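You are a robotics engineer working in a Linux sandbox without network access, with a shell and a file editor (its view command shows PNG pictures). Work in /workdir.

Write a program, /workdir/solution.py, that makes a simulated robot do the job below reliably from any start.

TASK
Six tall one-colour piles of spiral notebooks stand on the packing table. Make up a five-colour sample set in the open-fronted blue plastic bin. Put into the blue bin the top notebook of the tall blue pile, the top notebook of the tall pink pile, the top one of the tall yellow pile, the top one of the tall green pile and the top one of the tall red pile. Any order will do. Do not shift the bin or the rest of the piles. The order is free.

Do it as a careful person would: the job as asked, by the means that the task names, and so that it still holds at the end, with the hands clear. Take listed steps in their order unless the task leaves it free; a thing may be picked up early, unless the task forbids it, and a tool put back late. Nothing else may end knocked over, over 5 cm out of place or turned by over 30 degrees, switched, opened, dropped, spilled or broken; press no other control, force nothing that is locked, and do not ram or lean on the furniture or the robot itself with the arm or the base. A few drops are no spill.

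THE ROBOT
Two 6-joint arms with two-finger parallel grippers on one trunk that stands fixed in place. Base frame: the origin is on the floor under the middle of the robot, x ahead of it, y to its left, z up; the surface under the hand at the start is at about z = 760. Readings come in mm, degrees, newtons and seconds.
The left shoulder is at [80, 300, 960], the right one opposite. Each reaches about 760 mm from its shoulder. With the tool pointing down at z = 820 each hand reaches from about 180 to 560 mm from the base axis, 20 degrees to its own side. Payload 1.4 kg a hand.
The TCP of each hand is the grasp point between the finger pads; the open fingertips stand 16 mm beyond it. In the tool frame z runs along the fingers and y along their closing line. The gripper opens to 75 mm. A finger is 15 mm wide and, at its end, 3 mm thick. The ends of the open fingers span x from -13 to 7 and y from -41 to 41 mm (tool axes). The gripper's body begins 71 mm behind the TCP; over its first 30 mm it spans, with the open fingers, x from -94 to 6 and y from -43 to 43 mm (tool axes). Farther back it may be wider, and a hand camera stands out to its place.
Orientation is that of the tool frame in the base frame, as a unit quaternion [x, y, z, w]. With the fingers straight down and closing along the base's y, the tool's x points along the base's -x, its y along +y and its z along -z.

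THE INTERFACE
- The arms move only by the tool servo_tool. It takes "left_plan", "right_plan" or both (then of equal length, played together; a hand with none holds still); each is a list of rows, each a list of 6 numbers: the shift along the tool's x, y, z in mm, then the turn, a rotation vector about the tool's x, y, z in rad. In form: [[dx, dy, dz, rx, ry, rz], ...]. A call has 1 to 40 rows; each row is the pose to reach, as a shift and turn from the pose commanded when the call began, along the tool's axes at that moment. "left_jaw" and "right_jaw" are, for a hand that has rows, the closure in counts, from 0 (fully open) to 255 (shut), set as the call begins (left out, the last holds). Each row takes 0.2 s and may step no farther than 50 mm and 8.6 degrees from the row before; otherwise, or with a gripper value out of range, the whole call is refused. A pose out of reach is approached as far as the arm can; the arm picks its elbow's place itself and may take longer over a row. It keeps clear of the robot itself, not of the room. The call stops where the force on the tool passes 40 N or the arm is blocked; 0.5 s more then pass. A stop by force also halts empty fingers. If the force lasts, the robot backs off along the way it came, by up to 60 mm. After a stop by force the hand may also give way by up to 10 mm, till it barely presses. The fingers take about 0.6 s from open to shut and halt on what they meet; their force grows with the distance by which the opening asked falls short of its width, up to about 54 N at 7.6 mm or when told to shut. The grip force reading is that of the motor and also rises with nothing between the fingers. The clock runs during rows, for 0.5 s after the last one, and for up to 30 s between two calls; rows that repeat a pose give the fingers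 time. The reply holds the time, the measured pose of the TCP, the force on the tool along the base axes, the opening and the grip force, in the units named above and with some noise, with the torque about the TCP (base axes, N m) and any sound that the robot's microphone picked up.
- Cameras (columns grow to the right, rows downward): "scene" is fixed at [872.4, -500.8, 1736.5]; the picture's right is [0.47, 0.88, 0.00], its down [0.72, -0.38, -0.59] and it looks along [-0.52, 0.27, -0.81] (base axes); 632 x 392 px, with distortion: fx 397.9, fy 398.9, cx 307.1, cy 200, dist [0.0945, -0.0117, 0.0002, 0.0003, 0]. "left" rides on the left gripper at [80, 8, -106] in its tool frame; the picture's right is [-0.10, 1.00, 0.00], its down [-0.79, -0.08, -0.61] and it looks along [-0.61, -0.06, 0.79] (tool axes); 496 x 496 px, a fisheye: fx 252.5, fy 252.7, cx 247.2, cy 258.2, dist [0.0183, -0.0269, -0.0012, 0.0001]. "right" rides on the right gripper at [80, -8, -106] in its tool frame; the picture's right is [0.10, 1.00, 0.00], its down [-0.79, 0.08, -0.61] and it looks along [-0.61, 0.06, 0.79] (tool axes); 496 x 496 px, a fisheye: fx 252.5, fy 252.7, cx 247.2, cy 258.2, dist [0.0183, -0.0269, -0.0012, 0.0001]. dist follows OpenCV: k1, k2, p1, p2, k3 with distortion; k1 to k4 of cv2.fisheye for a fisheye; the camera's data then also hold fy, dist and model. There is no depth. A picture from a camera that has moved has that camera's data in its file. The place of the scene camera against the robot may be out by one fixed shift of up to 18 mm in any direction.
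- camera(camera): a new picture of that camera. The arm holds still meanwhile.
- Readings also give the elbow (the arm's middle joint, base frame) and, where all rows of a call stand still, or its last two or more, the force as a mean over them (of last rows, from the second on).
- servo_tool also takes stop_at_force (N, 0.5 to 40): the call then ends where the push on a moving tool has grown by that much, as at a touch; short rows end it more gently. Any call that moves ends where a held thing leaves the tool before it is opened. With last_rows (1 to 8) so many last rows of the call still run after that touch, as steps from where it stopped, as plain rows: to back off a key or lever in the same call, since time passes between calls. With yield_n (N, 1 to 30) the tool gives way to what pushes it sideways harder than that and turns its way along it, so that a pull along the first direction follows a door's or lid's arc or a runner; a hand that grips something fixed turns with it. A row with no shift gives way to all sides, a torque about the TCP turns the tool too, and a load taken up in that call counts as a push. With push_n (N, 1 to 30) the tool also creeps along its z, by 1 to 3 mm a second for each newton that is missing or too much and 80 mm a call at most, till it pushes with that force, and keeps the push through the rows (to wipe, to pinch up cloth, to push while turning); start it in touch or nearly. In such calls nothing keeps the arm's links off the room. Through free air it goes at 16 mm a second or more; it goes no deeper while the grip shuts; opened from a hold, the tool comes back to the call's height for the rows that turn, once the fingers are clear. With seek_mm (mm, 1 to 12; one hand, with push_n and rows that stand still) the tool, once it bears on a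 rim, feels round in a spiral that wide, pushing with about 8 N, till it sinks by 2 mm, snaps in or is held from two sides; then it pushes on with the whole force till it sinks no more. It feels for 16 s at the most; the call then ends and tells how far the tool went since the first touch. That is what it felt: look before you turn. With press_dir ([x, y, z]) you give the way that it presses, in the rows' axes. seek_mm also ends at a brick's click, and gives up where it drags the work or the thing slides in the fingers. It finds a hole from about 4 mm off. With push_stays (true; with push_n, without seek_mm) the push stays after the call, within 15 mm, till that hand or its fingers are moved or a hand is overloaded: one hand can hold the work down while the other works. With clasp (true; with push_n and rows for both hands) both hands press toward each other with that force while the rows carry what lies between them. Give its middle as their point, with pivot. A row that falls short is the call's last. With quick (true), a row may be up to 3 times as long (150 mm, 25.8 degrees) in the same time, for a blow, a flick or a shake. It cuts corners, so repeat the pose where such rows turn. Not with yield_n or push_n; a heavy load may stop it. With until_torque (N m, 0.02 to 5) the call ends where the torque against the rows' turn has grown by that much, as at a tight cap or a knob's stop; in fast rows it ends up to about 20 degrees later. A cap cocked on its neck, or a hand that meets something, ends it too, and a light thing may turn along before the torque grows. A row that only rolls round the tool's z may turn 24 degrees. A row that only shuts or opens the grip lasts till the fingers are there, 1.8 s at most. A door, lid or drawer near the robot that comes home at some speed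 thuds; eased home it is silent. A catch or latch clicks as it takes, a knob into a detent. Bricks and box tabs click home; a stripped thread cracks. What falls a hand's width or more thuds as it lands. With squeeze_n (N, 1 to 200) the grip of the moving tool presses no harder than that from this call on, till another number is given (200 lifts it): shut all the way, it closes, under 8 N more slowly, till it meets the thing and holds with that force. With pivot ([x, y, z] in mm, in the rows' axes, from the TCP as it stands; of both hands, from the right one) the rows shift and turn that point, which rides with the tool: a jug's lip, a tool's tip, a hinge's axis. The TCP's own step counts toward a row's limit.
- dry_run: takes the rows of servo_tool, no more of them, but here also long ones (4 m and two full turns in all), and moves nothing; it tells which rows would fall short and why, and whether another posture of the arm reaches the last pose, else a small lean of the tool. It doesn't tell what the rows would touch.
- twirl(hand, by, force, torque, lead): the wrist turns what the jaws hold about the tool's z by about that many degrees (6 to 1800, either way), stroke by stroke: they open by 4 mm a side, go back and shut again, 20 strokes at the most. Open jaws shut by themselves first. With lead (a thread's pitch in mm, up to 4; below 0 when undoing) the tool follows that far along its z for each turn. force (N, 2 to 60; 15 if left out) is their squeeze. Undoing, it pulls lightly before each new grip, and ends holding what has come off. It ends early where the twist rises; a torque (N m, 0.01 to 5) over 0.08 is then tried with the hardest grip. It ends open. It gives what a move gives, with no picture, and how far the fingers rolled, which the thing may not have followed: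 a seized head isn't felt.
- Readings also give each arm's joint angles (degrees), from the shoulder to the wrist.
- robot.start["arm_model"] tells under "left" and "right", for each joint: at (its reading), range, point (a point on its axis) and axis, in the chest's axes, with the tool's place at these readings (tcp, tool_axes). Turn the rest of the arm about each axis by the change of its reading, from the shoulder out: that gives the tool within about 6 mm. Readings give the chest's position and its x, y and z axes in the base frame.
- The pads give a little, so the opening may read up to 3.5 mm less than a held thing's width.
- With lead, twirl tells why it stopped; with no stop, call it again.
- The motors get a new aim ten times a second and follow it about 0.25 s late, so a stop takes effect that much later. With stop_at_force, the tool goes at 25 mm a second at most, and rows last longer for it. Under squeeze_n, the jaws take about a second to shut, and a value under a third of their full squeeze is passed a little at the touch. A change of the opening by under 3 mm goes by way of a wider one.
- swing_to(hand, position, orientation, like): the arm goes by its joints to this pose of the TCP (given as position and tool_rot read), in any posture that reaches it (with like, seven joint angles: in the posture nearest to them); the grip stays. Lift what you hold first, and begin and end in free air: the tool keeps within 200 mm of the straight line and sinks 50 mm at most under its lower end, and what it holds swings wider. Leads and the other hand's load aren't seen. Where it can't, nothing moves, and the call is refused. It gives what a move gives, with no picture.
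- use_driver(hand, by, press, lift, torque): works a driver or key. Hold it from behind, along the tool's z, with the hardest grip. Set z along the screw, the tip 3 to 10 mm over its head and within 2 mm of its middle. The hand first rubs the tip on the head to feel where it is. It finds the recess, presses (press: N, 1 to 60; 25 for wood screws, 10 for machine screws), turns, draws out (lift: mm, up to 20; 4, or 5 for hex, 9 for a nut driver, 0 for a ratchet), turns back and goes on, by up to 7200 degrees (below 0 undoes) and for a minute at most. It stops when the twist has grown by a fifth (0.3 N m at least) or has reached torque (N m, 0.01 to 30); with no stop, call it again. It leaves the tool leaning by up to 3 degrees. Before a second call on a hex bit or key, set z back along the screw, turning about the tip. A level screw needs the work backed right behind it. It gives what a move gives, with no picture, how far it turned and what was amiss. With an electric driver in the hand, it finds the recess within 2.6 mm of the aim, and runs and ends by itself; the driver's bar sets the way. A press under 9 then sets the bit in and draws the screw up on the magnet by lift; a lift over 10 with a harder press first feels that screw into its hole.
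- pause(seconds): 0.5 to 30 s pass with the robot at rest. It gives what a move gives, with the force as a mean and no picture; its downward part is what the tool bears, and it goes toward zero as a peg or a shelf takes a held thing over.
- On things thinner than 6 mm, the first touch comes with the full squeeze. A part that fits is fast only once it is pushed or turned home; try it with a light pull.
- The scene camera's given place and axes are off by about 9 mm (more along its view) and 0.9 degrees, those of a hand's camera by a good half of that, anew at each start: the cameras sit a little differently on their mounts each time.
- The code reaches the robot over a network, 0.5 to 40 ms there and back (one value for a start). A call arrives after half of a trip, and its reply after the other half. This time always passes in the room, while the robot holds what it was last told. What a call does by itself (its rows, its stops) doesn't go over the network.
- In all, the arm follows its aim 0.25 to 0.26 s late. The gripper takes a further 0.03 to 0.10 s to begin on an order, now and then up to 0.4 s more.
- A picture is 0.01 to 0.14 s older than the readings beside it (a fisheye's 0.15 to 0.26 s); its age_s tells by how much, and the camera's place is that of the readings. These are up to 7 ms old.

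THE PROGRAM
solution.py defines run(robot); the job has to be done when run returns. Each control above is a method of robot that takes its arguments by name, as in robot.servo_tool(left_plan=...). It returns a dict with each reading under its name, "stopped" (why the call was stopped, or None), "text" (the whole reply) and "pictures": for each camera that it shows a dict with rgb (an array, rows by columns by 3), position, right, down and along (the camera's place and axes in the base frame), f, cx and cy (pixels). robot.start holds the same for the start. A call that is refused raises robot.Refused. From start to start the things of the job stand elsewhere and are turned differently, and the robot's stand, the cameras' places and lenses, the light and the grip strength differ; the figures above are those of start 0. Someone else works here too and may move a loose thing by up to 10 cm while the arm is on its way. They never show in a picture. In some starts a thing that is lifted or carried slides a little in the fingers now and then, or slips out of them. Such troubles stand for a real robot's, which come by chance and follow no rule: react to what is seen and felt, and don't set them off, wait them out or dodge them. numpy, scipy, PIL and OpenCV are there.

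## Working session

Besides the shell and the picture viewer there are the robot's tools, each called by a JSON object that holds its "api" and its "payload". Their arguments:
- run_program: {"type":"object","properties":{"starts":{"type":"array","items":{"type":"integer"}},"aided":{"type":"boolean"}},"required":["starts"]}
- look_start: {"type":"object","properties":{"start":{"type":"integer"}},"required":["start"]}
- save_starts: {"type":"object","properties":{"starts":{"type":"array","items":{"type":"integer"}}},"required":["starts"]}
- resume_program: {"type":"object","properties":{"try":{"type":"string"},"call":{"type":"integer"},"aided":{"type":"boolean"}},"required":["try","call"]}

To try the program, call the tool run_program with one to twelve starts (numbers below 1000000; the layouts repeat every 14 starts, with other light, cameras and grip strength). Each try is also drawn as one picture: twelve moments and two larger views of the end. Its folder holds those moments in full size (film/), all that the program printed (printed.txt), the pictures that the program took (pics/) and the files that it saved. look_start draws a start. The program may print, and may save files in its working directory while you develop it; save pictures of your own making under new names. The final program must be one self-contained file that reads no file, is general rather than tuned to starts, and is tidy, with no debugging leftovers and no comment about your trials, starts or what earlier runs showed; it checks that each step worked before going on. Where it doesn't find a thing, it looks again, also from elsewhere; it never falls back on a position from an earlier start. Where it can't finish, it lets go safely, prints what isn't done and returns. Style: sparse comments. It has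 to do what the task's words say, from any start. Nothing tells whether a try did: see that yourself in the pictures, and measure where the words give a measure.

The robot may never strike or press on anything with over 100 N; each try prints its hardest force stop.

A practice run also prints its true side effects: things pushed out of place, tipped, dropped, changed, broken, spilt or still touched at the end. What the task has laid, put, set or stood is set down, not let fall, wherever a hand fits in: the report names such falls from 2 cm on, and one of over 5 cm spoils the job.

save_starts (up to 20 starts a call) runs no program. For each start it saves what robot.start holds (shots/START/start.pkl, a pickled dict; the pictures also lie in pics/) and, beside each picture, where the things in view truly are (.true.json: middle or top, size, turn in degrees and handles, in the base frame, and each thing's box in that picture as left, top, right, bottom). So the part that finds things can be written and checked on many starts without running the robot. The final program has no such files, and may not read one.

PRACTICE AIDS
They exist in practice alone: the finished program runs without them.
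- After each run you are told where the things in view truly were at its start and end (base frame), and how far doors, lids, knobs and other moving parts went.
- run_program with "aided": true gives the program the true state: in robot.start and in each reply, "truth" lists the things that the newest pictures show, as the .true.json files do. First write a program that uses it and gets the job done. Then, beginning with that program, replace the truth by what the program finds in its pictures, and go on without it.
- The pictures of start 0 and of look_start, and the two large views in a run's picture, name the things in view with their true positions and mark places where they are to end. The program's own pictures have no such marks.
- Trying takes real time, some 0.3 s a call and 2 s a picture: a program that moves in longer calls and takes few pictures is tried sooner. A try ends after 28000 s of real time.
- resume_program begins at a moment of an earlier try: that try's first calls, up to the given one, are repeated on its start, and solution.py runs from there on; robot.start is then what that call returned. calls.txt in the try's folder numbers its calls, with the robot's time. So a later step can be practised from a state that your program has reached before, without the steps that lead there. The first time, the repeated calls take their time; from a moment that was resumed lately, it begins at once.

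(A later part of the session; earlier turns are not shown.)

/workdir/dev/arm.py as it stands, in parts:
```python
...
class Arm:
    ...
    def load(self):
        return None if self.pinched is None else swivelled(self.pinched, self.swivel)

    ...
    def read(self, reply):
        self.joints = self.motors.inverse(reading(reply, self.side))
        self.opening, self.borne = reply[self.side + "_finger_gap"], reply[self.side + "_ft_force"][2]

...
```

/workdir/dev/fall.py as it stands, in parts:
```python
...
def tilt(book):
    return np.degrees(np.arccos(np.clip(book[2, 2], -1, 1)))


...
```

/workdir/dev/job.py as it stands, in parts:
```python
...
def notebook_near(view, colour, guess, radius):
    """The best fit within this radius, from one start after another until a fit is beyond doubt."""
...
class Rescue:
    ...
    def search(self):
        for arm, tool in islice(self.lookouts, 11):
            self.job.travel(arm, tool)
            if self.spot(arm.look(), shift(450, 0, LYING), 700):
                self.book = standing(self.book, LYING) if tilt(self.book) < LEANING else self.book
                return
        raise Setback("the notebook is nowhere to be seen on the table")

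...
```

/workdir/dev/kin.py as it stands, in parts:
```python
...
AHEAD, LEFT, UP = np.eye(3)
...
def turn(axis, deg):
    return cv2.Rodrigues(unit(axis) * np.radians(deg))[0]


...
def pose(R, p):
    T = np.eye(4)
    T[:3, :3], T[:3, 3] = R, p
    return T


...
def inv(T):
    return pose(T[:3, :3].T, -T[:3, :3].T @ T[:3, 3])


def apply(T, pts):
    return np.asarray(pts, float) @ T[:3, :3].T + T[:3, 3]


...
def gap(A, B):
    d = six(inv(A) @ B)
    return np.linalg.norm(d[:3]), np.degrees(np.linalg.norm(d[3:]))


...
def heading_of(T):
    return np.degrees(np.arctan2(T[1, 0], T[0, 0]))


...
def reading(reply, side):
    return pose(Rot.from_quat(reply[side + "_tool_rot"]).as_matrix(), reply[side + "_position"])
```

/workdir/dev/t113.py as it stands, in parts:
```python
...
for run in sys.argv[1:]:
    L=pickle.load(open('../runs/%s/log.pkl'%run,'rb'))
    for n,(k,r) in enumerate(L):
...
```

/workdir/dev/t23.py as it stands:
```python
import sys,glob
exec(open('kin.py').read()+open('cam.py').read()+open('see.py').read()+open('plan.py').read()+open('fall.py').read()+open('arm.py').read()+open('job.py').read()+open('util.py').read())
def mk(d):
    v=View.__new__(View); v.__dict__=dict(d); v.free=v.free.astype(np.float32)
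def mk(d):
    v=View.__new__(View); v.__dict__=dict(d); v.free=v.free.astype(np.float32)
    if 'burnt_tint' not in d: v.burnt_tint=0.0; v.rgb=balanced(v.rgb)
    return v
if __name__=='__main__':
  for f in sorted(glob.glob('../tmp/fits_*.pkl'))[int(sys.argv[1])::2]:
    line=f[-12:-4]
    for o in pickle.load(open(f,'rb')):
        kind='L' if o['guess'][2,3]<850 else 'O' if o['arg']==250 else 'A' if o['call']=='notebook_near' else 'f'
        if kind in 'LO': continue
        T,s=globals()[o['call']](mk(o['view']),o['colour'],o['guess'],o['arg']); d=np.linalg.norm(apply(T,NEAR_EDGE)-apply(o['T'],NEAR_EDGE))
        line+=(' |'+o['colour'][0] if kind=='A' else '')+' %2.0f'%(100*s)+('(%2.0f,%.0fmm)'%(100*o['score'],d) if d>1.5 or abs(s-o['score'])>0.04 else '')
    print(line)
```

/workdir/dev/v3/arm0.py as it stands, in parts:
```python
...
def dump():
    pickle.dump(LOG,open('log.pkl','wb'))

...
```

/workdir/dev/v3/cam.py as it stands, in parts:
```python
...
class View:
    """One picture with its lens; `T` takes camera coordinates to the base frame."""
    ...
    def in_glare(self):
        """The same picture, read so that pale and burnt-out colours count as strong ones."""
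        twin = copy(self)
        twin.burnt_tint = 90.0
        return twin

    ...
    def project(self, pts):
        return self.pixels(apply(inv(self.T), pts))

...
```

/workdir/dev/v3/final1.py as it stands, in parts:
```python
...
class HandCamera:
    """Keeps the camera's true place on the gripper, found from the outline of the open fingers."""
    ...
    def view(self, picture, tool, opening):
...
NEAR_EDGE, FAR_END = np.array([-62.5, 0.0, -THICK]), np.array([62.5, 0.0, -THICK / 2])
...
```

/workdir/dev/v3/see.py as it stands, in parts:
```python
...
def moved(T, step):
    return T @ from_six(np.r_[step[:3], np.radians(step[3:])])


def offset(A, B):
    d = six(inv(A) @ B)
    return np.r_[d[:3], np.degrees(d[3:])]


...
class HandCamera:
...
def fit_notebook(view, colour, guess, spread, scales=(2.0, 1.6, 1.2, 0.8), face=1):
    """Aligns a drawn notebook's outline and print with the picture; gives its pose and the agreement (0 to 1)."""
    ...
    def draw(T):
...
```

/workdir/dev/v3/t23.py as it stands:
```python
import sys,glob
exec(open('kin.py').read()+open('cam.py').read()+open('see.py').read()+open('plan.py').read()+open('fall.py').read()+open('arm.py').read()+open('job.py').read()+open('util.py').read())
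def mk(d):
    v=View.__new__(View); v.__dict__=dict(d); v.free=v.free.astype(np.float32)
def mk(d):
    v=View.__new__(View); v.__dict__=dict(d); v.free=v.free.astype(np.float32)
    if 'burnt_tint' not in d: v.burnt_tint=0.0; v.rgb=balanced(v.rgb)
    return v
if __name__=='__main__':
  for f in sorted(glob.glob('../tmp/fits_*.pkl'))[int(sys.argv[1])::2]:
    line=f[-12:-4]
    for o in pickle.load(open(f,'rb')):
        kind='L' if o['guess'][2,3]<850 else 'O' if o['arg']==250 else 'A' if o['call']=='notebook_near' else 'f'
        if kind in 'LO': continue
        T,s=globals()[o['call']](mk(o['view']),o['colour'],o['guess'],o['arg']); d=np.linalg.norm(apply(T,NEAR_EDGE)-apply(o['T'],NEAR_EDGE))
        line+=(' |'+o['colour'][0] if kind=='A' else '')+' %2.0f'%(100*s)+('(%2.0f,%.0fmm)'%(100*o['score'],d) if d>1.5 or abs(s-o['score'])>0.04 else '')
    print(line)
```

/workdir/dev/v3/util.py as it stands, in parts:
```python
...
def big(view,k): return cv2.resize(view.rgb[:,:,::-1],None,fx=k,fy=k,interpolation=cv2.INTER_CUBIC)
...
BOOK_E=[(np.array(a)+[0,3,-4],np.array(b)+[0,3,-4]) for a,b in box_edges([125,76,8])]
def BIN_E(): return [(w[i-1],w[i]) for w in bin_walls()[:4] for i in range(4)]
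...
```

```bash
cd /workdir/dev && ls ../runs/049_start10/pics/*.png | sed -n '21,26p;43,52p' | xargs -n1 basename | tr '\n' ' '; cat > t121.py <<'EOF'
__name__='x'; exec(open('t23.py').read())
L=pickle.load(open('../runs/049_start10/log.pkl','rb'))
cam=None; n=0; V={}; op=75
for k,r in L:
    if k=='start':
        tool=reading(r,'right'); cam=HandCamera(r['pictures']['right'],tool); cam.view(r['pictures']['right'],tool,75)
    if k=='move' and r['side']=='right': op=r['right_finger_gap']
    if k=='look':
        if 'right' in r['pictures']:
            pic=r['pictures']['right']; T=View(pic).T@inv(cam.given); v=cam.view(pic,T,op)
            V[n]=(v,[u for u in r.get('truth',[]) if u['name']=='spiral notebook' and np.linalg.norm(np.array(u['centre'][:2])-[583,-367])<40])
        n+=1
pickle.dump({n:(v.__dict__,t) for n,(v,t) in V.items()},open('../tmp/y10.pkl','wb'))
idx=[20,21,22,24,43,50]
ims=[V[i][0].rgb[:,:,::-1] for i in idx]
cv2.imwrite('../tmp/m.png',np.vstack([np.hstack(ims[:3]),np.hstack(ims[3:])]))
print(V[20][1])
EOF
python3 t121.py
```

```text
065_right.png 070_right.png 076_right.png 079_right.png 082_right.png 086_right.png 146_right.png 150_right.png 155_right.png 158_right.png 160_right.png 164_right.png 167_right.png 169_right.png 172_right.png 174_right.png [{'name': 'spiral notebook', 'centre': [570.0, -370.0, 896.0], 'size': [82.0, 125.0, 12.0], 'yaw': 45.0, 'tilt': 2, 'foot_top_z': [889.0, 903.0]}, {'name': 'spiral notebook', 'centre': [592.0, -375.0, 888.0], 'size': [82.0, 125.0, 12.0], 'yaw': -134.0, 'tilt': 2, 'foot_top_z': [880.0, 895.0]}, {'name': 'spiral notebook', 'centre': [583.0, -389.0, 878.0], 'size': [82.0, 125.0, 12.0], 'yaw': 47.0, 'tilt': 2, 'foot_top_z': [871.0, 886.0]}]
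```

View /workdir/tmp/m.png

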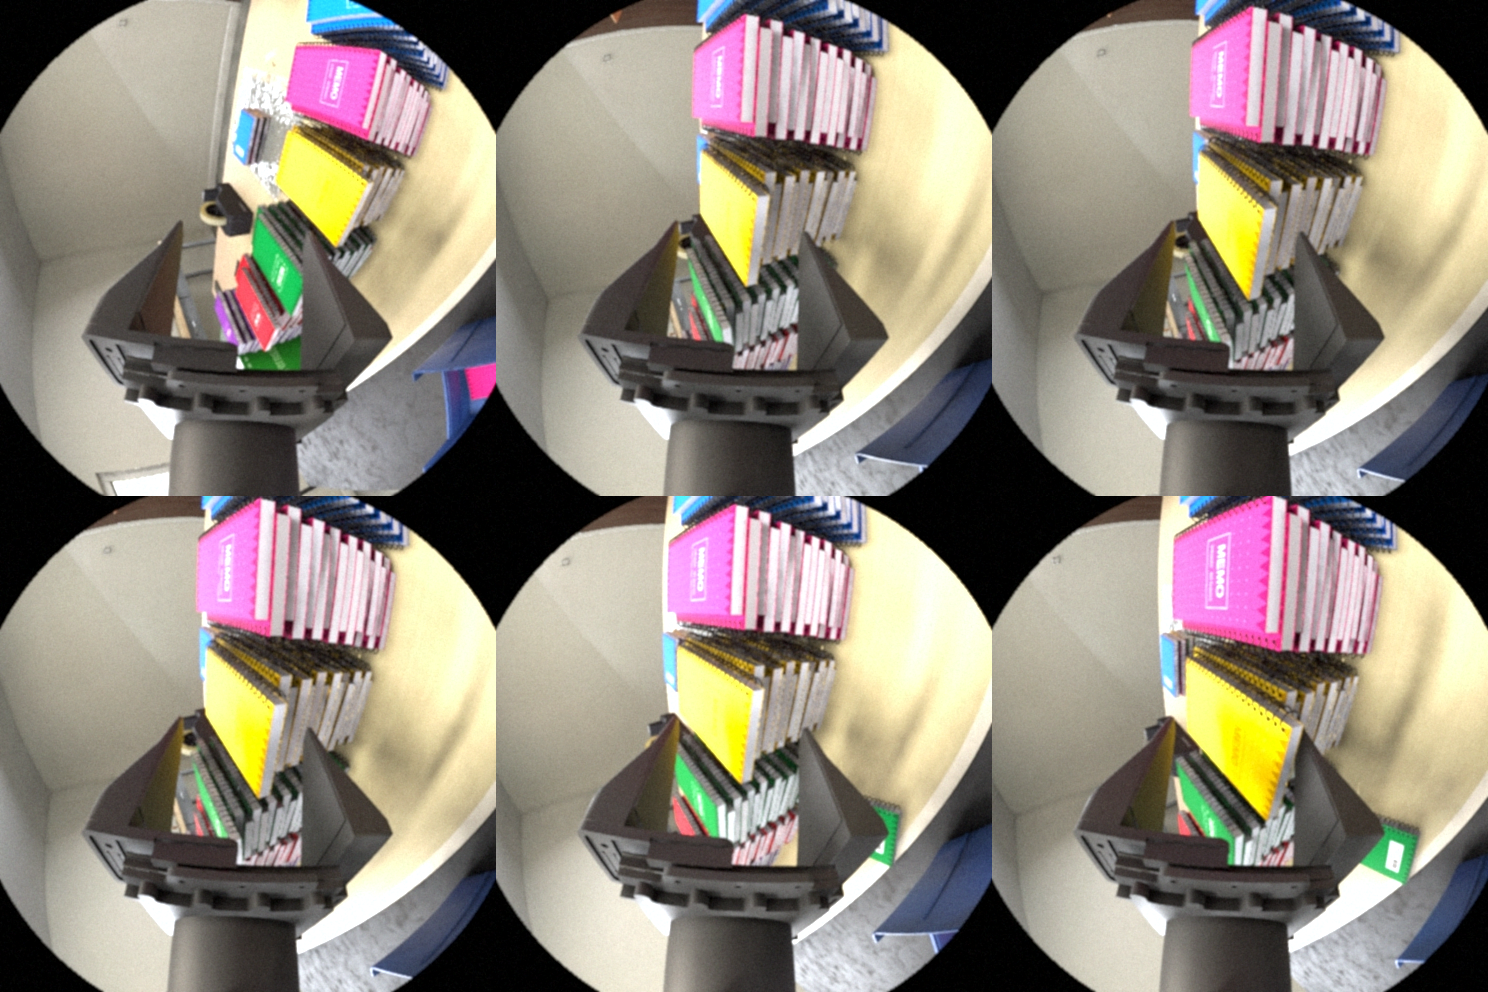

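```bash
cd /workdir/dev && cp see.py see_old.py && cat cam.py | sed -n 1,69p; ls ../tmp/fits_*.pkl | wc -l; cat > t122.py <<'EOF'
__name__='x'; src=open('t23.py').read().replace("open('see.py').read()","open('see.py').read().replace('    return T, float((outline + printed)','    DBG[:]=[outline,printed,(np.median(view.rgb[window],-1)[inner]>245).mean(),contrast]\\n    return T, float((outline + printed)')")
DBG=[]
exec(src)
V=pickle.load(open('../tmp/y10.pkl','rb'))
ims=[]
for i in (20,21,22,23,24,42,43,47,48,49,50):
    v=mk(V[i][0]); g=pose(turn(UP,-45),[575,-372,893])
    T,s=notebook_near(v,'yellow',g,60)
    T,s=fit_notebook(v,'yellow',T,[10,10,10,3,3,4])
    print(i,'%.2f'%s,np.round(DBG,2).tolist(),offset(g,T),apply(T,NEAR_EDGE))
    im=big(v,3); draw(im,v,T,BOOK_E,(0,0,255),3); u=(v.project(T[:3,3])*3).astype(int); ims.append(im[u[1]-220:u[1]+280,u[0]-170:u[0]+200])
ims.append(0*ims[0])
cv2.imwrite('../tmp/m.png',np.vstack([np.hstack(ims[k:k+4]) for k in (0,4,8)]))
EOF
python3 t122.py
```

```text
def balanced(rgb):
    """The picture with its commonest near-grey brought to a slightly warm white, whatever the camera's cast."""
    spots = cv2.GaussianBlur(rgb, (0, 0), 2)[::4, ::4].reshape(-1, 3)
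    chroma = np.log(np.vstack([spots[(spots.min(1) > 30) & (spots.max(1) < 235)], np.ones(3)]))
    chroma -= chroma.mean(1, keepdims=True)
    grey = np.zeros(3)
    for _ in range(5):
        grey = np.average(chroma, 0, np.exp(-np.square((chroma - grey) / 0.12).sum(1)))
    gain = np.exp([0.04, 0, -0.07] - grey)
    return np.clip(rgb * gain / gain.min() + 0.5, 0, 255).astype(np.uint8)


class View:
    """One picture with its lens; `T` takes camera coordinates to the base frame."""

    def __init__(self, pic):
        self.rgb = balanced(np.ascontiguousarray(pic["rgb"]))
        u, _, vt = np.linalg.svd(np.c_[pic["right"], pic["down"], pic["along"]])
        self.T = pose(u @ vt, pic["position"])
        self.f = np.array([pic["f"], pic.get("fy", pic["f"])])
        self.c = np.array([pic["cx"], pic["cy"]])
        self.dist = np.array(pic.get("dist", np.zeros(5)), float)
        self.fisheye = pic.get("model") == "fisheye"
        self.free, self.burnt_tint = np.ones(self.rgb.shape[:2], np.float32), 0.0
        self.K = np.array([[self.f[0], 0, self.c[0]], [0, self.f[1], self.c[1]], [0, 0, 1]])

    def in_glare(self):
        """The same picture, read so that pale and burnt-out colours count as strong ones."""
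        twin = copy(self)
        twin.burnt_tint = 90.0
        return twin

    def pixels(self, p):
        """Pixels of points given in camera coordinates."""
        x, y, z = p[..., 0], p[..., 1], p[..., 2]
        k = self.dist
        if self.fisheye:
            r = np.maximum(np.hypot(x, y), 1e-9)
            t = np.arctan2(r, z)
            t2 = np.minimum(t * t, 2.0)
            s = t * (1 + t2 * (k[0] + t2 * (k[1] + t2 * (k[2] + t2 * k[3])))) / r
            return np.stack([x * s, y * s], -1) * self.f + self.c
        x, y = x / np.maximum(z, 1e-3), y / np.maximum(z, 1e-3)
        r2 = np.minimum(x * x + y * y, 2.0)
        s = 1 + r2 * (k[0] + r2 * (k[1] + r2 * k[4]))
        return np.stack([x * s + 2 * k[2] * x * y + k[3] * (r2 + 2 * x * x),
                         y * s + k[2] * (r2 + 2 * y * y) + 2 * k[3] * x * y], -1) * self.f + self.c

    def project(self, pts):
        return self.pixels(apply(inv(self.T), pts))

    def rays(self, uv):
        """Unit rays through pixels, in camera coordinates."""
        uv = np.asarray(uv, float).reshape(-1, 2)
        if self.fisheye:
            d = (uv - self.c) / self.f
            r = np.maximum(np.linalg.norm(d, axis=1), 1e-9)
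            t = np.linspace(0, 1.4, 300)
            k = self.dist
            t = np.interp(r, t * (1 + k[0] * t ** 2 + k[1] * t ** 4 + k[2] * t ** 6 + k[3] * t ** 8), t)
            return np.c_[d * (np.sin(t) / r)[:, None], np.cos(t)]
        d = np.c_[cv2.undistortPoints(uv[:, None], self.K, self.dist)[:, 0], np.ones(len(uv))]
        return d / np.linalg.norm(d, axis=1)[:, None]

    def on_level(self, uv, z):
        d = self.rays(uv) @ self.T[:3, :3].T
        return self.T[:3, 3] + d * ((z - self.T[2, 3]) / np.minimum(d[:, 2], -1e-3))[:, None]
9
20 0.70 [0.77, 0.63, 0.98, 0.09] [-2.7 -8.1  8.2 -0.3 -1.3 -2.5] [ 525.2 -329.9  891.8]
21 0.69 [0.83, 0.55, 0.96, 0.09] [-5.1 -1.8  8.7  0.3 -1.4 -1.4] [ 527.1 -324.6  892.2]
22 0.72 [0.85, 0.59, 0.89, 0.14] [ 6.2 16.2 -9.8  4.   9.1  5.1] [ 542.7 -324.3  885. ]
23 0.66 [0.75, 0.58, 0.73, 0.15] [-3.5 -1.6  8.3 -0.4 -2.  -2.8] [ 529.5 -324.7  891.2]
24 0.70 [0.83, 0.58, 0.93, 0.13] [ 4.9 16.4 -8.7  4.   8.4  4.7] [ 542.2 -323.   885.3]
42 0.61 [0.69, 0.52, 0.97, 0.11] [-3.7 -9.2 15.2 -2.6 -3.4 -2.7] [ 523.9 -330.3  896.5]
43 0.60 [0.78, 0.41, 0.98, 0.1] [-3.9 -2.2  9.8 -0.8 -1.4 -1.7] [ 527.9 -325.5  893.3]
47 0.62 [0.68, 0.55, 0.99, 0.1] [-4.  -8.9 15.4 -2.1 -2.6 -2.4] [ 523.7 -330.   897.5]
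48 0.68 [0.8, 0.56, 0.95, 0.11] [-3.8 -2.5  9.8 -0.8 -1.7 -1.8] [ 527.9 -325.7  893. ]
49 0.67 [0.78, 0.56, 0.93, 0.11] [-3.1 -1.2  9.8 -0.6 -1.6 -2.1] [ 529.5 -325.1  893.1]
50 0.55 [0.59, 0.52, 0.71, 0.18] [-3.6 -1.   8.8 -0.3 -3.5 -4.2] [ 531.3 -323.4  889.9]
```

View /workdir/tmp/m.png

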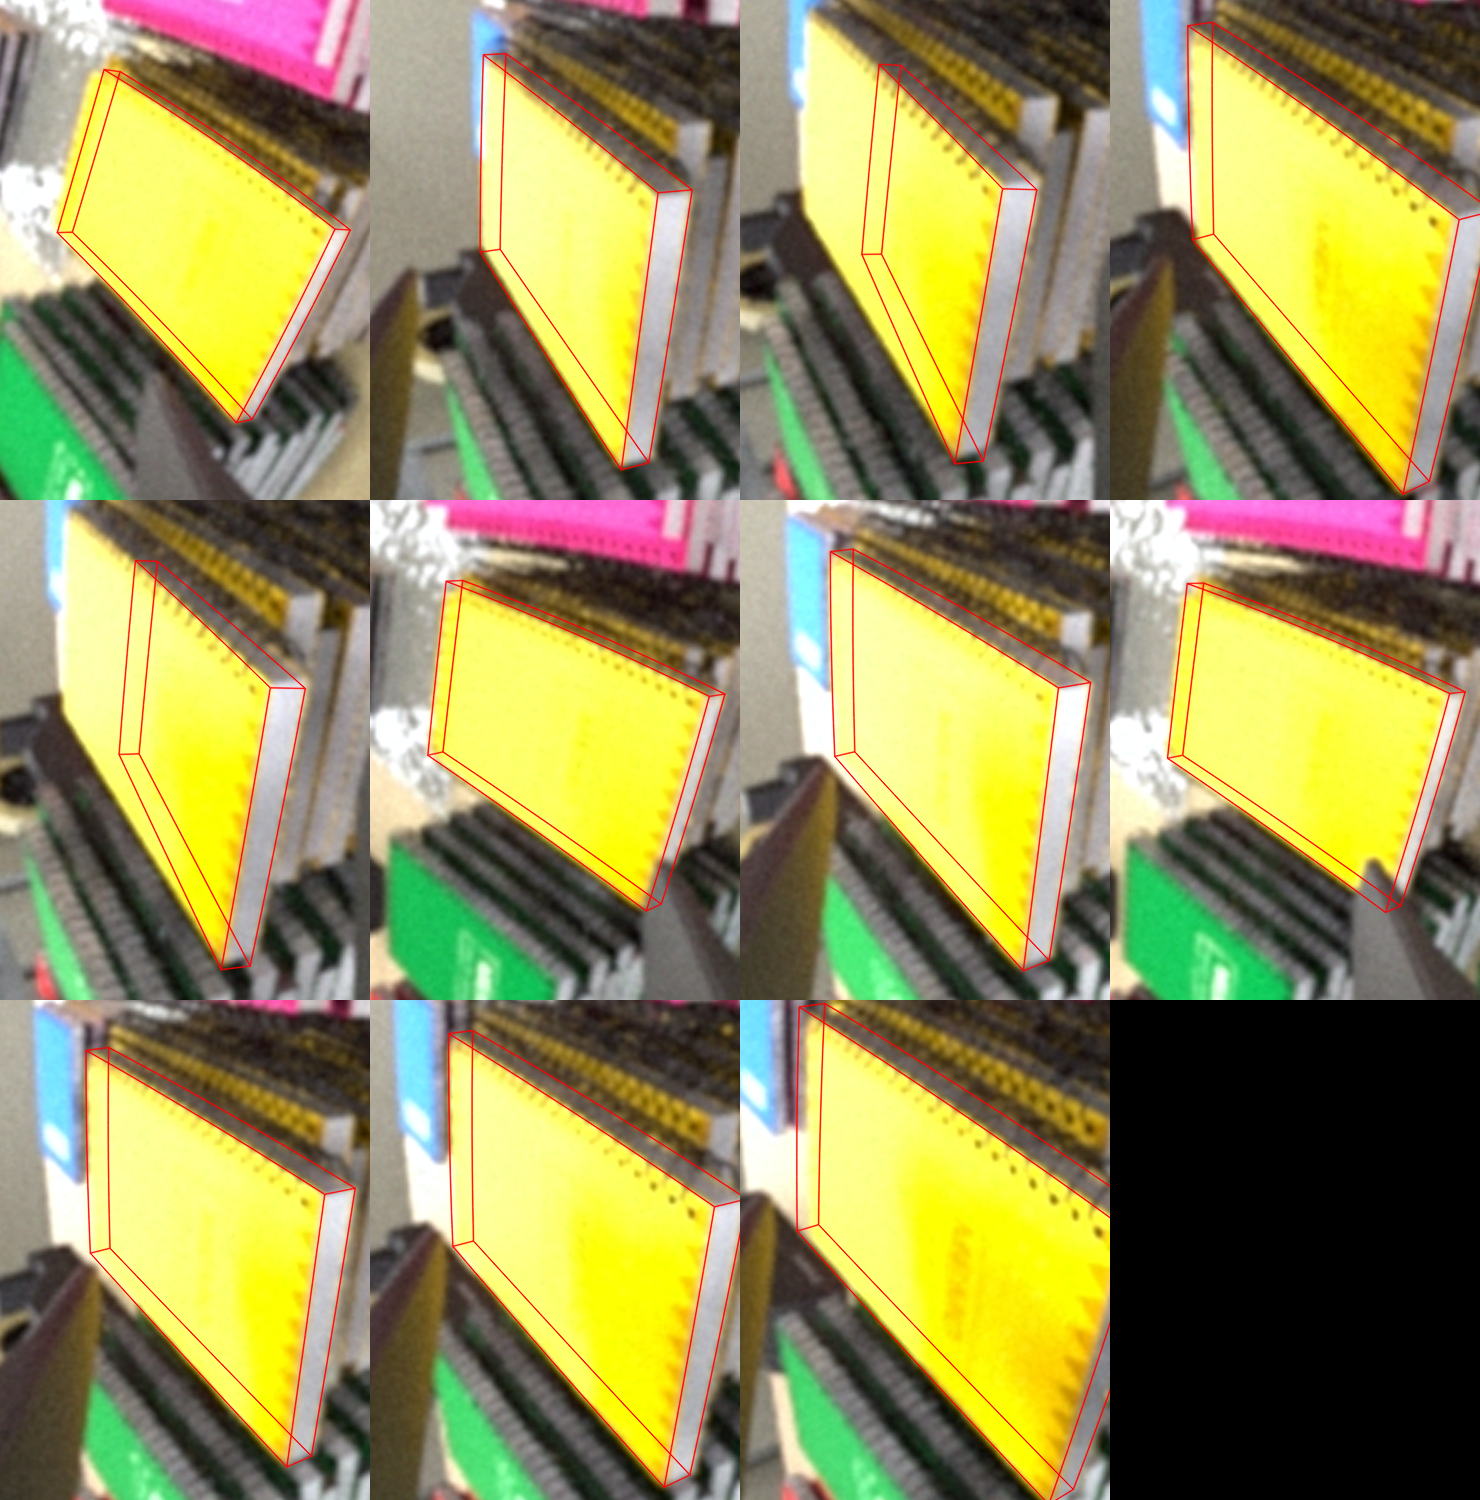

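```bash
cd /workdir/dev && cat > t123.py <<'EOF'
import glob,re,numpy as np
def vec(l): return np.array([float(a) for a in re.search(r'\[(.*?)\]',l).group(1).split()])
tot=0
for f in sorted(glob.glob('../runs/0[2-4]*/notes.txt')):
    L=open(f).read().split('\n'); col=''
    for i,l in enumerate(L):
        if l.startswith('above'): col=l.split()[1]
        tot+=l.startswith('sight')
        if l.startswith('WEAK') and L[i+1].startswith('sight'):
            a,b=vec(l),vec(L[i+1]); s,t=float(l.split()[1]),float(L[i+1].split()[1])
            if np.abs(a-b).max()>3 or t<0.67:
                nxt=[m for m in L[i+2:i+6] if m.startswith('sight')]
                print(f.split('/')[2],col,s,'%.0fmm %.0fdeg'%(np.linalg.norm(a[:3]),np.linalg.norm(a[3:])),'->',t,'%.0fmm %.0fdeg'%(np.linalg.norm(b[:3]),np.linalg.norm(b[3:])),L[i+2].split()[0], nxt and (nxt[0].split()[1],'%.0f'%np.linalg.norm(vec(nxt[0])[:3])))
print(tot)
EOF
python3 t123.py | tail -60; grep -h "^above" ../runs/0[2-4]*/notes.txt | awk '{for(i=1;i<=NF;i++) if($i ~ /^0\.[0-9][0-9]$/){print $2, substr($i,1,3); break}}' | sort | uniq -c | tr '\n' ';'
```

```text
021_start148 yellow 0.36 23mm 5deg -> 0.44 24mm 5deg SETBACK []
023_start148 yellow 0.36 32mm 2deg -> 0.82 4mm 2deg before ('0.79', '1')
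023_start148 yellow 0.39 26mm 8deg -> 0.79 1mm 1deg edge ('0.74', '1')
023_start148 yellow 0.13 20mm 6deg -> 0.74 1mm 0deg under []
024_start6 yellow 0.65 5mm 1deg -> 0.65 5mm 1deg edge []
025_start6 yellow 0.32 18mm 5deg -> 0.5 53mm 18deg SETBACK []
025_start6 green 0.54 8mm 1deg -> 0.54 8mm 1deg SETBACK []
025_start6 yellow 0.48 8mm 1deg -> 0.54 53mm 17deg SETBACK []
025_start7 yellow 0.41 10mm 1deg -> 0.44 43mm 2deg SETBACK []
037_start0 yellow 0.68 0mm 0deg -> 0.7 36mm 13deg edge ('0.66', '21')
037_start0 yellow 0.5 13mm 7deg -> 0.66 21mm 4deg edge ('0.63', '36')
037_start0 yellow 0.62 8mm 10deg -> 0.63 36mm 17deg SETBACK []
037_start0 yellow 0.66 1mm 1deg -> 0.66 1mm 1deg edge []
049_start10 yellow 0.55 5mm 3deg -> 0.68 15mm 8deg edge ('0.74', '11')
049_start10 yellow 0.51 11mm 3deg -> 0.71 14mm 8deg edge []
049_start10 yellow 0.6 3mm 1deg -> 0.6 3mm 1deg SETBACK []
049_start10 yellow 0.58 1mm 3deg -> 0.58 1mm 3deg SETBACK []
494
      2 blue 0.0;      1 blue 0.3;      5 blue 0.4;      1 blue 0.6;     12 blue 0.7;     21 blue 0.8;     18 green 0.7;     15 green 0.8;      5 pink 0.7;     35 pink 0.8;      1 red 0.0;      1 red 0.2;      2 red 0.3;      8 red 0.7;     23 red 0.8;      3 yellow 0.0;      1 yellow 0.1;      1 yellow 0.3;      5 yellow 0.5;      4 yellow 0.6;      7 yellow 0.7;     26 yellow 0.8;
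```

```bash
cd /workdir/dev && cat ../runs/049_start7/printed.txt | head; grep -n -A40 "heard thud" ../runs/049_start7/notes.txt | cut -c1-150 | head -70
```

```text
green: practice drop
green: the notebook does not show in the bin
red: no arm reaches both the notebook and the bin
green: the notebook is no longer on its pile
red: no arm reaches both the notebook and the bin
red: no arm reaches both the notebook and the bin
green: lost sight of the fallen notebook
green: lost sight of the fallen notebook
green: lost sight of the fallen notebook
green: lost sight of the fallen notebook
```

```bash
cd /workdir/dev && grep -n -B3 -A22 "^above red" ../runs/049_start7/notes.txt | cut -c1-150 | head -60; cat > t124.py <<'EOF'
import sys
__name__='x'; src=open('t23.py').read().replace("open('see.py').read()","open('see.py').read().replace('strength = np.maximum(strength, view.burnt_tint * burnt)','strength = np.clip(strength, view.burnt_tint * burnt, CAP[0])')")
CAP=[999]
exec(src)
def views(run,side):
    L=pickle.load(open('../runs/%s/log.pkl'%run,'rb')); n=0; V={}; op=75
    for k,r in L:
        if k=='start':
            tool=reading(r,side); cam=HandCamera(r['pictures'][side],tool); cam.view(r['pictures'][side],tool,75)
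        if k=='move' and r['side']==side: op=r[side+'_finger_gap']
        if k=='look':
            if side in r['pictures']:
                pic=r['pictures'][side]; V[n]=cam.view(pic,View(pic).T@inv(cam.given),op)
            n+=1
    return V
V=pickle.load(open('../tmp/y10.pkl','rb'))
g=pose(turn(UP,-45),[575,-372,893])
ref=moved(g,np.array([-3.8,-2,9.5,-0.5,-1.6,-2]))
for i in (20,21,22,23,24,42,43,47,48,49,50):
    v=mk(V[i][0]); line='%d '%i
    for cap in (999,150,110,90):
        CAP[0]=cap
        T,s=fit_notebook(v.in_glare(),'yellow',ref,[10,10,10,3,3,4])
        line+=' | %.2f %s %.0f'%(s,apply(T,NEAR_EDGE)-apply(ref,NEAR_EDGE),gap(T,ref)[1])
    print(line)
EOF
python3 t124.py
```

```text
117-area 4.32
118-SETBACK green the notebook does not show in the bin
119-choose left (1, 25, 0) 7.76
120:above red left (1, 25, 0) 0.79 [-26.9   5.5 -35.4  -1.9   2.8  -1.5]
121-   bias [ 2.1  1.2 -0.   1.7  2.3  0.8] [-26.2   5.4 -34.7  -1.8   2.6  -1.6] [683.1 433.3 877.3]
122-   way 0.76 0.74 2.37
123-find_bin 0.76
124-SETBACK red no arm reaches both the notebook and the bin
125-choose left (1, 25, 0) 2.63
126-above green left (1, 25, 0) 0.77 [ 24.2  -2.8 -11.6  -0.5  -2.6   3.9]
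127-   bias [2.1 1.  0.2 1.6 2.3 0.9] [ 23.5  -2.6 -11.5  -0.4  -2.6   3.8] [727.9 320.8 911.4]
128-sight 0.80 [-4.2 -0.5 -0.  -0.9  0.9 -0.4]
129-before [ 0.6  0.4 -0.3  0.5 -0.5  0.3]
130-sight 0.79 [ 0.2  4.  -0.1 -0.1  0.1  0.1]
131-edge [ 0.5 -0.2  0.7 -0.  -0.  -0.1]
132-again 20.79 -12.02
133-SETBACK green the notebook is no longer on its pile
134-   way 0.81 0.77 2.41
135-find_bin 0.81
136-SETBACK red no arm reaches both the notebook and the bin
137-find_bin 0.00
138-find_bin 0.00
139-   way 0.85 0.83 2.42
140-find_bin 0.85
141-SETBACK red no arm reaches both the notebook and the bin
142-fallen 1 0.44 (array([618.6, 381.7, 748.5]), -136, 16)
20  | 0.67 [-3.3 -4.6 -0.9] 1 | 0.57 [-5.3 -3.8  0.7] 1 | 0.09 [-18.4  -1.7  13.1] 2 | 0.16 [-34.5  -1.4  28.2] 1
21  | 0.71 [-0.9  0.6 -0.7] 1 | 0.68 [-2.2  1.  -0.2] 1 | 0.63 [-3.1  1.5  0.1] 1 | 0.57 [-3.4  1.8  0.2] 1
22  | 0.54 [-2.9  1.1  0.4] 1 | 0.65 [-2.5  1.4  0.1] 0 | 0.60 [-3.2  1.7  0.3] 0 | 0.56 [-3.5  2.   0.4] 1
23  | 0.66 [ 1.1  0.6 -1.6] 1 | 0.69 [-0.3  0.7 -0.9] 0 | 0.66 [-0.6  0.9 -0.8] 0 | 0.61 [-0.8  1.1 -0.8] 1
24  | 0.50 [-3.4  2.3  1. ] 2 | 0.57 [-2.1  2.7  0.2] 0 | 0.52 [-3.1  3.   0.5] 0 | 0.47 [-3.   3.3  0.3] 1
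42  | 0.58 [-4.  -5.2  3.3] 3 | 0.61 [-5.8 -4.3  5. ] 2 | 0.29 [-11.3  -2.6  10.9] 3 | 0.17 [-32.5  -0.4  30.5] 3
43  | 0.57 [ 0.4 -0.3 -0. ] 0 | 0.52 [-1.   0.1  0.6] 1 | 0.48 [-2.6  0.6  1.4] 1 | 0.43 [-3.4  1.   1.8] 1
47  | 0.51 [-3.6 -5.   3.5] 3 | 0.51 [-5.8 -4.1  5.7] 2 | 0.10 [-20.8  -0.3  20.7] 1 | 0.15 [-30.2  -0.4  28.9] 1
48  | 0.67 [-0.5 -0.5  0.2] 0 | 0.67 [-1.5 -0.2  0.6] 0 | 0.63 [-2.7  0.1  1.2] 0 | 0.60 [-3.5  0.3  1.6] 0
49  | 0.68 [1.  0.1 0.4] 0 | 0.67 [-0.5  0.4  1.1] 0 | 0.60 [-0.8  0.7  1.1] 0 | 0.55 [-0.7  0.9  1. ] 1
50  | 0.59 [ 2.1  1.5 -2. ] 2 | 0.63 [ 1.3  1.8 -1.7] 1 | 0.62 [ 1.5  2.  -2. ] 2 | 0.58 [ 1.9  2.  -2.3] 2
```

```bash
cd /workdir/dev && cat >> util.py <<'EOF'
def views(run,side):
    L=pickle.load(open('../runs/%s/log.pkl'%run,'rb')); n=0; V={}; op=75
    for k,r in L:
        if k=='start':
            tool=reading(r,side); cam=HandCamera(r['pictures'][side],tool); cam.view(r['pictures'][side],tool,75)
        if k=='move' and r['side']==side: op=r[side+'_finger_gap']
        if k=='look':
            if side in r['pictures']:
                pic=r['pictures'][side]; V[n]=cam.view(pic,View(pic).T@inv(cam.given),op); V[n].truth=r.get('truth',[])
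            n+=1
    return V
EOF
sed -n 100,119p ../runs/049_start7/notes.txt | cut -c1-140; cat > t125.py <<'EOF'
__name__='x'; exec(open('t23.py').read())
V=views('049_start7','left')
ks=[n for n,v in V.items() if v.T[1,3]>200 and v.T[0,3]>430]
print([(n,V[n].T[:3,3].round().tolist()) for n in ks][:14])
EOF
python3 t125.py
```

```text
under [-0.7 -0.6 -1.7] [ 1.1  0.2  0.8 -0.1 -0.1 -0.1]
gap 7.70
  true away [666.0, 318.0, 998.0] 24 [964.0, 1032.0] [-36.9   0.4  80.5]
(-1, 0, 74, 1, 0) 10
DROPPED green 5 0.00
SETBACK green practice drop
   way 0.80 0.69 2.16
bin 0.80 [-0.1 -2.1 -0.4 -0.1 -0.4  0. ]
   bias [2.1 0.8 0.6 1.5 2.2 0.8] [ 0.   0.  -0.3 -0.1 -0.4 -0. ]
area 1.28
   way 0.80 0.70 2.26
bin 0.80 [-0.7  1.5 -0.5 -0.1 -0.5 -0.2]
   bias [2.1 0.7 0.6 1.5 2.2 0.8] [ 0.   0.  -0.5 -0.1 -0.4 -0. ]
area 1.76
   way 0.79 0.70 2.35
bin 0.79 [-36.9  -0.9  21.7  -1.5   0.2  -1.3]
   bias [2.1 1.2 0.  1.7 2.2 0.7] [ 0.   0.  20.5 -1.4  0.   0. ]
area 4.32
SETBACK green the notebook does not show in the bin
choose left (1, 25, 0) 7.76
[(7, [431.0, 453.0, 1144.0]), (8, [443.0, 468.0, 1034.0]), (9, [442.0, 478.0, 1000.0]), (16, [453.0, 460.0, 1158.0]), (17, [475.0, 477.0, 1058.0]), (18, [470.0, 482.0, 1015.0]), (19, [456.0, 467.0, 1144.0]), (20, [524.0, 291.0, 1075.0]), (21, [522.0, 284.0, 975.0]), (22, [537.0, 283.0, 981.0]), (23, [558.0, 289.0, 983.0]), (24, [496.0, 289.0, 1072.0]), (25, [452.0, 460.0, 1157.0]), (26, [474.0, 475.0, 1065.0])]
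```

```bash
cd /workdir/dev && cat > t125.py <<'EOF'
__name__='x'; exec(open('t23.py').read())
V=views('049_start7','left')
print([(n,V[n].T[:3,3].round().tolist()) for n in V if 36<n<50])
for n in V:
    if 38<n<50 and V[n].T[0,3]>450 and V[n].T[2,3]<1130:
        v=V[n]; print(n,[ (u['centre'],u['yaw'],u['tilt']) for u in v.truth if u['name']=='spiral notebook' and np.linalg.norm(np.array(u['centre'][:2])-[700,420])<75])
        g=pose(turn(UP,heading_of(np.eye(4))),[715,425,920])
        break
im=big(v,2)
cv2.imwrite('../tmp/m.png',im); pickle.dump(v.__dict__,open('../tmp/r7.pkl','wb'))
EOF
python3 t125.py
```

```text
[(37, [528.0, 517.0, 1064.0]), (38, [224.0, 354.0, 1146.0]), (39, [507.0, 411.0, 1100.0]), (40, [540.0, 393.0, 987.0]), (41, [555.0, 395.0, 987.0]), (42, [225.0, 251.0, 1155.0]), (43, [165.0, 164.0, 1157.0]), (46, [509.0, 374.0, 1128.0]), (47, [231.0, 247.0, 1155.0]), (48, [406.0, 404.0, 1066.0]), (49, [398.0, 368.0, 1043.0])]
39 [([720.0, 424.0, 924.0], 87.0, 1), ([743.0, 419.0, 913.0], 85.0, 2)]
```

View /workdir/tmp/m.png

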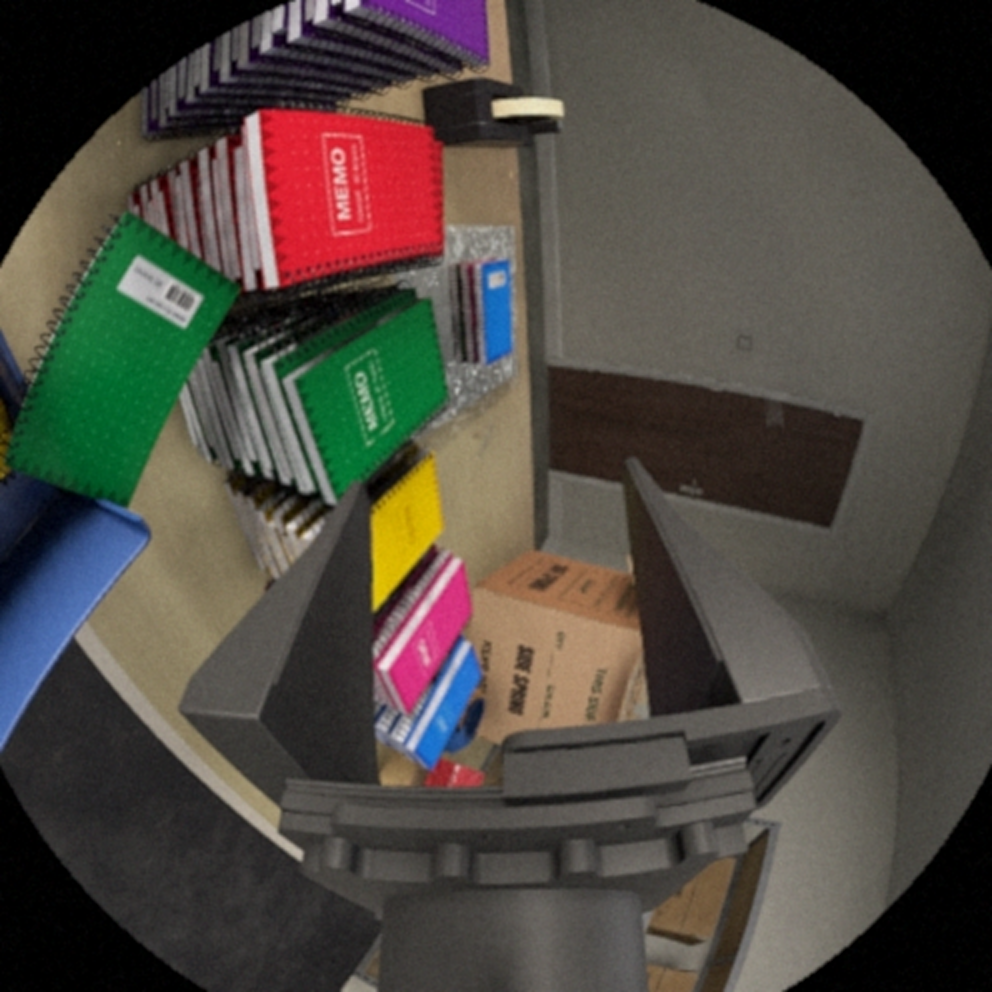

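```bash
cd /workdir/dev && cat > t126.py <<'EOF'
__name__='x'; exec(open('t23.py').read())
V=views('049_start7','left')
v=V[39]
for g in (pose(turn(UP,-3),[715,425,920]),pose(turn(UP,-3),[683,433,877])):
    T,s=notebook_near(v,'red',g,60); print(s,T[:3,3],heading_of(T),tilt(T))
v=V[40]; T,s=notebook_near(v,'green',pose(turn(UP,-3),[727,320,911]),60); print(s,T[:3,3],heading_of(T),tilt(T))
L=pickle.load(open('../runs/049_start7/log.pkl','rb')); n=0
for i,(k,r) in enumerate(L):
    if k=='look':
        if n in (35,36,37,38,39):
            p=r['pictures'].get('left'); m=L[i-1][1]
            print(n,p and p.get('age_s'),p and np.round(p['position']),L[i-1][0],m.get('t'),m.get('left_position'),m.get('aim'),m.get('joints'),m.get('left_joint angles'))
            print('    ',[(u['centre'],u['tilt']) for u in r.get('truth',[]) if u['name']=='parts bin' or (u['name']=='spiral notebook' and np.linalg.norm(np.array(u['centre'])-[720,424,924])<12)])
        n+=1
EOF
python3 t126.py | cut -c1-260; grep -n "^above\|bias\|^bin" ../runs/049_start7/notes.txt | cut -c1-130 | sed -n 1,60p | awk 'NR<8 || NR>30'
```

```text
0.7155086125892265 [718.9 422.9 952.6] -2.319174182507797 4.771372504317006
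0.42723937184331723 [739.9 420.8 924.2] -1.4363431240599556 2.7261534492336215
0.7977092653749409 [727.  305.  933.6] 5.280674391431125 4.991775813912967
35 0.164 [ 456.  464. 1189.] move 178.4 [495.5, 392.8, 1083.5] [ 5.4 28.4 47.9 85.1 -3.3 86.2] [ 5.1 27.6 49.2 84.1 -3.3 86.2] [-5.1, 27.5, 0.0, 49.2, 84.1, 93.3, -86.3]
     [([457.0, 362.0, 822.0], 0), ([720.0, 424.0, 924.0], 1)]
36 0.195 [ 514.  471. 1220.] move 181.1 [586.6, 402.6, 1131.2] [ 5.4 42.9 20.5 87.5 -3.2 86.1] [ 5.4 41.5 22.4 77.7 -3.  86.3] [-5.4, 41.4, 0.0, 22.6, 77.6, 93.0, -86.3]
     [([457.0, 362.0, 822.0], 0), ([720.0, 424.0, 924.0], 1)]
37 0.164 [ 527.  517. 1064.] move 184.7 [614.2, 436.0, 1004.3] [ 12.7  21.2 101.2  -0.4  11.   95.4] [12.7 21.9 99.1  0.6 11.1 95.1] [-12.6, 21.9, 0.0, 99.2, 0.5, 79.0, -95.1]
     [([457.0, 362.0, 822.0], 0), ([720.0, 424.0, 924.0], 1)]
38 0.17 [ 224.  354. 1147.] move 194.6 [326.9, 370.3, 1064.8] [14.8 -0.9 84.2 81.  -0.2  0.3] [14.7 -0.2 84.5 80.8  0.2  0.9] [-14.8, -0.3, 0.0, 84.5, 80.8, 89.7, -1.0]
     [([457.0, 362.0, 822.0], 0), ([720.0, 424.0, 924.0], 1)]
39 0.185 [ 506.  411. 1101.] move 204.2 [605.2, 334.4, 1055.9] [ -2.5  14.2 107.4 -10.1  -4.5  87.7] [ -2.3  13.7 106.9  -9.4  -4.4  87.2] [2.3, 13.7, 0.0, 106.8, -9.2, 94.3, -87.1]
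     [([457.0, 362.0, 822.0], 0), ([720.0, 424.0, 924.0], 1)]
6:bin 0.90 [-12.8  -0.5  10.7  -1.8   3.2  -1.1]
7:   bias [ 0.6  0.8  0.6  0.9  1.  -0.6] [ 0.   0.  -0.1 -0.7  0.8  0. ]
9:above blue left (1, 25, 0) 0.76 [-10.8 -30.9   3.1  -1.5  -3.3   1.9]
10:   bias [2.2 0.8 0.6 1.5 1.8 0.5] [ -4.1 -14.    0.2  -0.5  -2.7   2.4] [710.9 -14.5 912.2]
21:bin 0.94 [ 4.4 -8.9  2.4 -0.3 -0.1  0. ]
22:   bias [2.1 0.9 0.7 1.2 2.  0.3] [ 0.   0.   1.3 -0.1 -0.  -0. ]
26:bin 0.92 [ 3.5 -0.6 -2.5  0.1 -0.1  0.4]
111:bin 0.80 [-0.7  1.5 -0.5 -0.1 -0.5 -0.2]
112:   bias [2.1 0.7 0.6 1.5 2.2 0.8] [ 0.   0.  -0.5 -0.1 -0.4 -0. ]
115:bin 0.79 [-36.9  -0.9  21.7  -1.5   0.2  -1.3]
116:   bias [2.1 1.2 0.  1.7 2.2 0.7] [ 0.   0.  20.5 -1.4  0.   0. ]
120:above red left (1, 25, 0) 0.79 [-26.9   5.5 -35.4  -1.9   2.8  -1.5]
121:   bias [ 2.1  1.2 -0.   1.7  2.3  0.8] [-26.2   5.4 -34.7  -1.8   2.6  -1.6] [683.1 433.3 877.3]
126:above green left (1, 25, 0) 0.77 [ 24.2  -2.8 -11.6  -0.5  -2.6   3.9]
127:   bias [2.1 1.  0.2 1.6 2.3 0.9] [ 23.5  -2.6 -11.5  -0.4  -2.6   3.8] [727.9 320.8 911.4]
149:   bias [2.1 1.  0.2 1.6 2.3 0.9] [ -9.1  -7.8   0.6  18.6 -10.6  14.2] [ 613.3  392.1  843.8   92.   -51.1 -112. ]
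179:   bias [2.1 1.  0.2 1.6 2.3 0.9] [ -8.8  -7.3   2.   18.3 -11.3  13.8] [ 613.9  392.   842.6   91.2  -50.3 -112.8]
209:   bias [2.1 1.  0.2 1.6 2.3 0.9] [ -8.6  -8.7   0.2  17.6 -11.8  13.8] [ 612.8  392.3  843.8   90.8  -51.7 -112.8]
239:   bias [2.1 1.  0.2 1.6 2.3 0.9] [ -9.7  -6.1   5.3  18.8 -12.3  14.9] [ 612.5  391.8  843.8   90.1  -52.5 -112.9]
269:   bias [2.1 1.  0.2 1.6 2.3 0.9] [ -8.7  -7.3   2.3  17.9 -11.4  13.9] [ 614.1  392.2  842.2   90.9  -49.4 -112.8]
299:   bias [2.1 1.  0.2 1.6 2.3 0.9] [ -8.9  -6.9   4.   18.3 -12.5  14.5] [ 613.   392.   843.1   90.5  -51.6 -113. ]
```

```bash
cd /workdir/dev && cat > t127.py <<'EOF'
__name__='x'; exec(open('t23.py').read())
V=views('049_start7','left')
v=V[37]
T,s=notebook_near(v,'red',pose(turn(UP,-3),[690,425,900]),60); print(s,T[:3,3],heading_of(T),tilt(T))
im=big(v,1.5); draw(im,v,T,BOOK_E,(0,255,0),1.5); draw(im,v,pose(turn(UP,-3),[720,424,928]),BOOK_E,(255,255,0),1.5)
im2=big(V[36],1.5); draw(im2,V[36],pose(turn(UP,[u for u in v.truth if u['name']=='parts bin'][0]['yaw']+90),[457,362,760]),BIN_E(),(0,255,0),1.5)
cv2.imwrite('../tmp/m.png',np.hstack([im2,im]))
L=pickle.load(open('../runs/049_start7/log.pkl','rb')); n=0
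for i,(k,r) in enumerate(L):
    if k=='look': n+=1
    if k=='move' and n in (36,37,38): print(n,r['t'],r['aim'],r['joints'],r['left_position'],r['left_tool_rot'],r['left_joint angles'],r['text'][:150].replace('\n',' '))
EOF
python3 t127.py | cut -c1-420; sed -n 1,132p kin.py | grep -n -A45 "class Kinematics"
```

```text
0.795145609188721 [693.8 422.8 897.5] -1.4365884977308159 0.5888709772305342
36 181.1 [ 5.4 42.9 20.5 87.5 -3.2 86.1] [ 5.4 41.5 22.4 77.7 -3.  86.3] [586.6, 402.6, 1131.2] [0.606, 0.724, 0.253, 0.211] [-5.4, 41.4, 0.0, 22.6, 77.6, 93.0, -86.3] t: 181.1 left_position: [586.6, 402.6, 1131.2] left_tool_rot: [0.606, 0.724, 0.253, 0.211] left_ft_force: [-6.4, -1.5, -6.6] left_torque: [0.12, -1.13
37 184.7 [ 12.7  21.2 101.2  -0.4  11.   95.4] [12.7 21.9 99.1  0.6 11.1 95.1] [614.2, 436.0, 1004.3] [0.608, 0.623, 0.342, 0.354] [-12.6, 21.9, 0.0, 99.2, 0.5, 79.0, -95.1] t: 184.7 left_position: [614.2, 436.0, 1004.3] left_tool_rot: [0.608, 0.623, 0.342, 0.354] left_ft_force: [5.9, 0.7, 0.8] left_torque: [-0.04, -0.02, 
38 194.6 [14.8 -0.9 84.2 81.  -0.2  0.3] [14.7 -0.2 84.5 80.8  0.2  0.9] [326.9, 370.3, 1064.8] [-0.119, 0.984, 0.016, 0.129] [-14.8, -0.3, 0.0, 84.5, 80.8, 89.7, -1.0] t: 194.6 left_position: [326.9, 370.3, 1064.8] left_tool_rot: [-0.119, 0.984, 0.016, 0.129] left_ft_force: [-0.1, -0.3, -2.2] left_torque: [0.03, -0.0
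75:class Kinematics:
76-    """Joints as read, in degrees: yaw, upper arm, elbow, wrist pitch, wrist side, roll; `bias` makes them true."""
77-    UPPER, FORE, LINK, CRANK = 264.0, 252.2, 74.0, 13.8
78-    WRIST = np.array([-44.0, 0.0, -166.3])
79-    LOW = np.array([-140.0, -88, 20, -88, -88, -118])
80-    HIGH = np.array([140.0, 118, 175, 88, 88, 118])
81-
82-    def __init__(self, side):
83-        self.foot = np.array([60.0, 300.0 if side == "left" else -300.0, 960.0])
84-        self.bias = np.zeros(6)
85-
86-    def frames(self, q):
87-        q = q + self.bias
88-        yaw = turn(UP, q[0])
89-        out, normal = yaw[:, 0], yaw[:, 1]
90-
91-        def along(deg):
92-            return out * np.sin(np.radians(deg)) + UP * np.cos(np.radians(deg))
93-
94-        shoulder = self.foot + 20 * out
95-        elbow = shoulder + self.UPPER * along(q[1])
96-        pitch = elbow + self.FORE * along(q[1] + q[2] - self.CRANK)
97-        link = along(q[1] + q[2] + q[3])
98-        wrist = pitch + self.LINK * link
99-        across = cross(normal, link)
100-        R = turn(across, q[4]) @ np.array([across, normal, link]).T @ turn(UP, q[5])
101-        return shoulder, elbow, pitch, wrist, across, pose(R, wrist - R @ self.WRIST)
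102-
103-    def forward(self, q):
104-        return self.frames(q)[-1]
105-
106-    def inverse(self, T):
107-        R = T[:3, :3]
108-        w = apply(T, self.WRIST) - self.foot
109-        yaw = np.arctan2(w[1], w[0])
110-        out = np.array([np.cos(yaw), np.sin(yaw), 0.0])
111-        normal = cross(UP, out)
112-        total = np.arctan2(R[:, 2] @ out, R[2, 2]) % (2 * np.pi)
113-        link = out * np.sin(total) + UP * np.cos(total)
114-        side = -np.degrees(np.arcsin(np.clip(R[:, 2] @ normal, -1, 1)))
115-        across = cross(normal, link)
116-        roll = np.degrees(np.arctan2(-across @ R[:, 1], across @ R[:, 0]))
117-        d = w - 20 * out - self.LINK * link
118-        r = np.linalg.norm(d)
119-        c = np.clip((r * r - self.UPPER ** 2 - self.FORE ** 2) / (2 * self.UPPER * self.FORE), -1, 1)
120-        bend = np.arccos(c)
```

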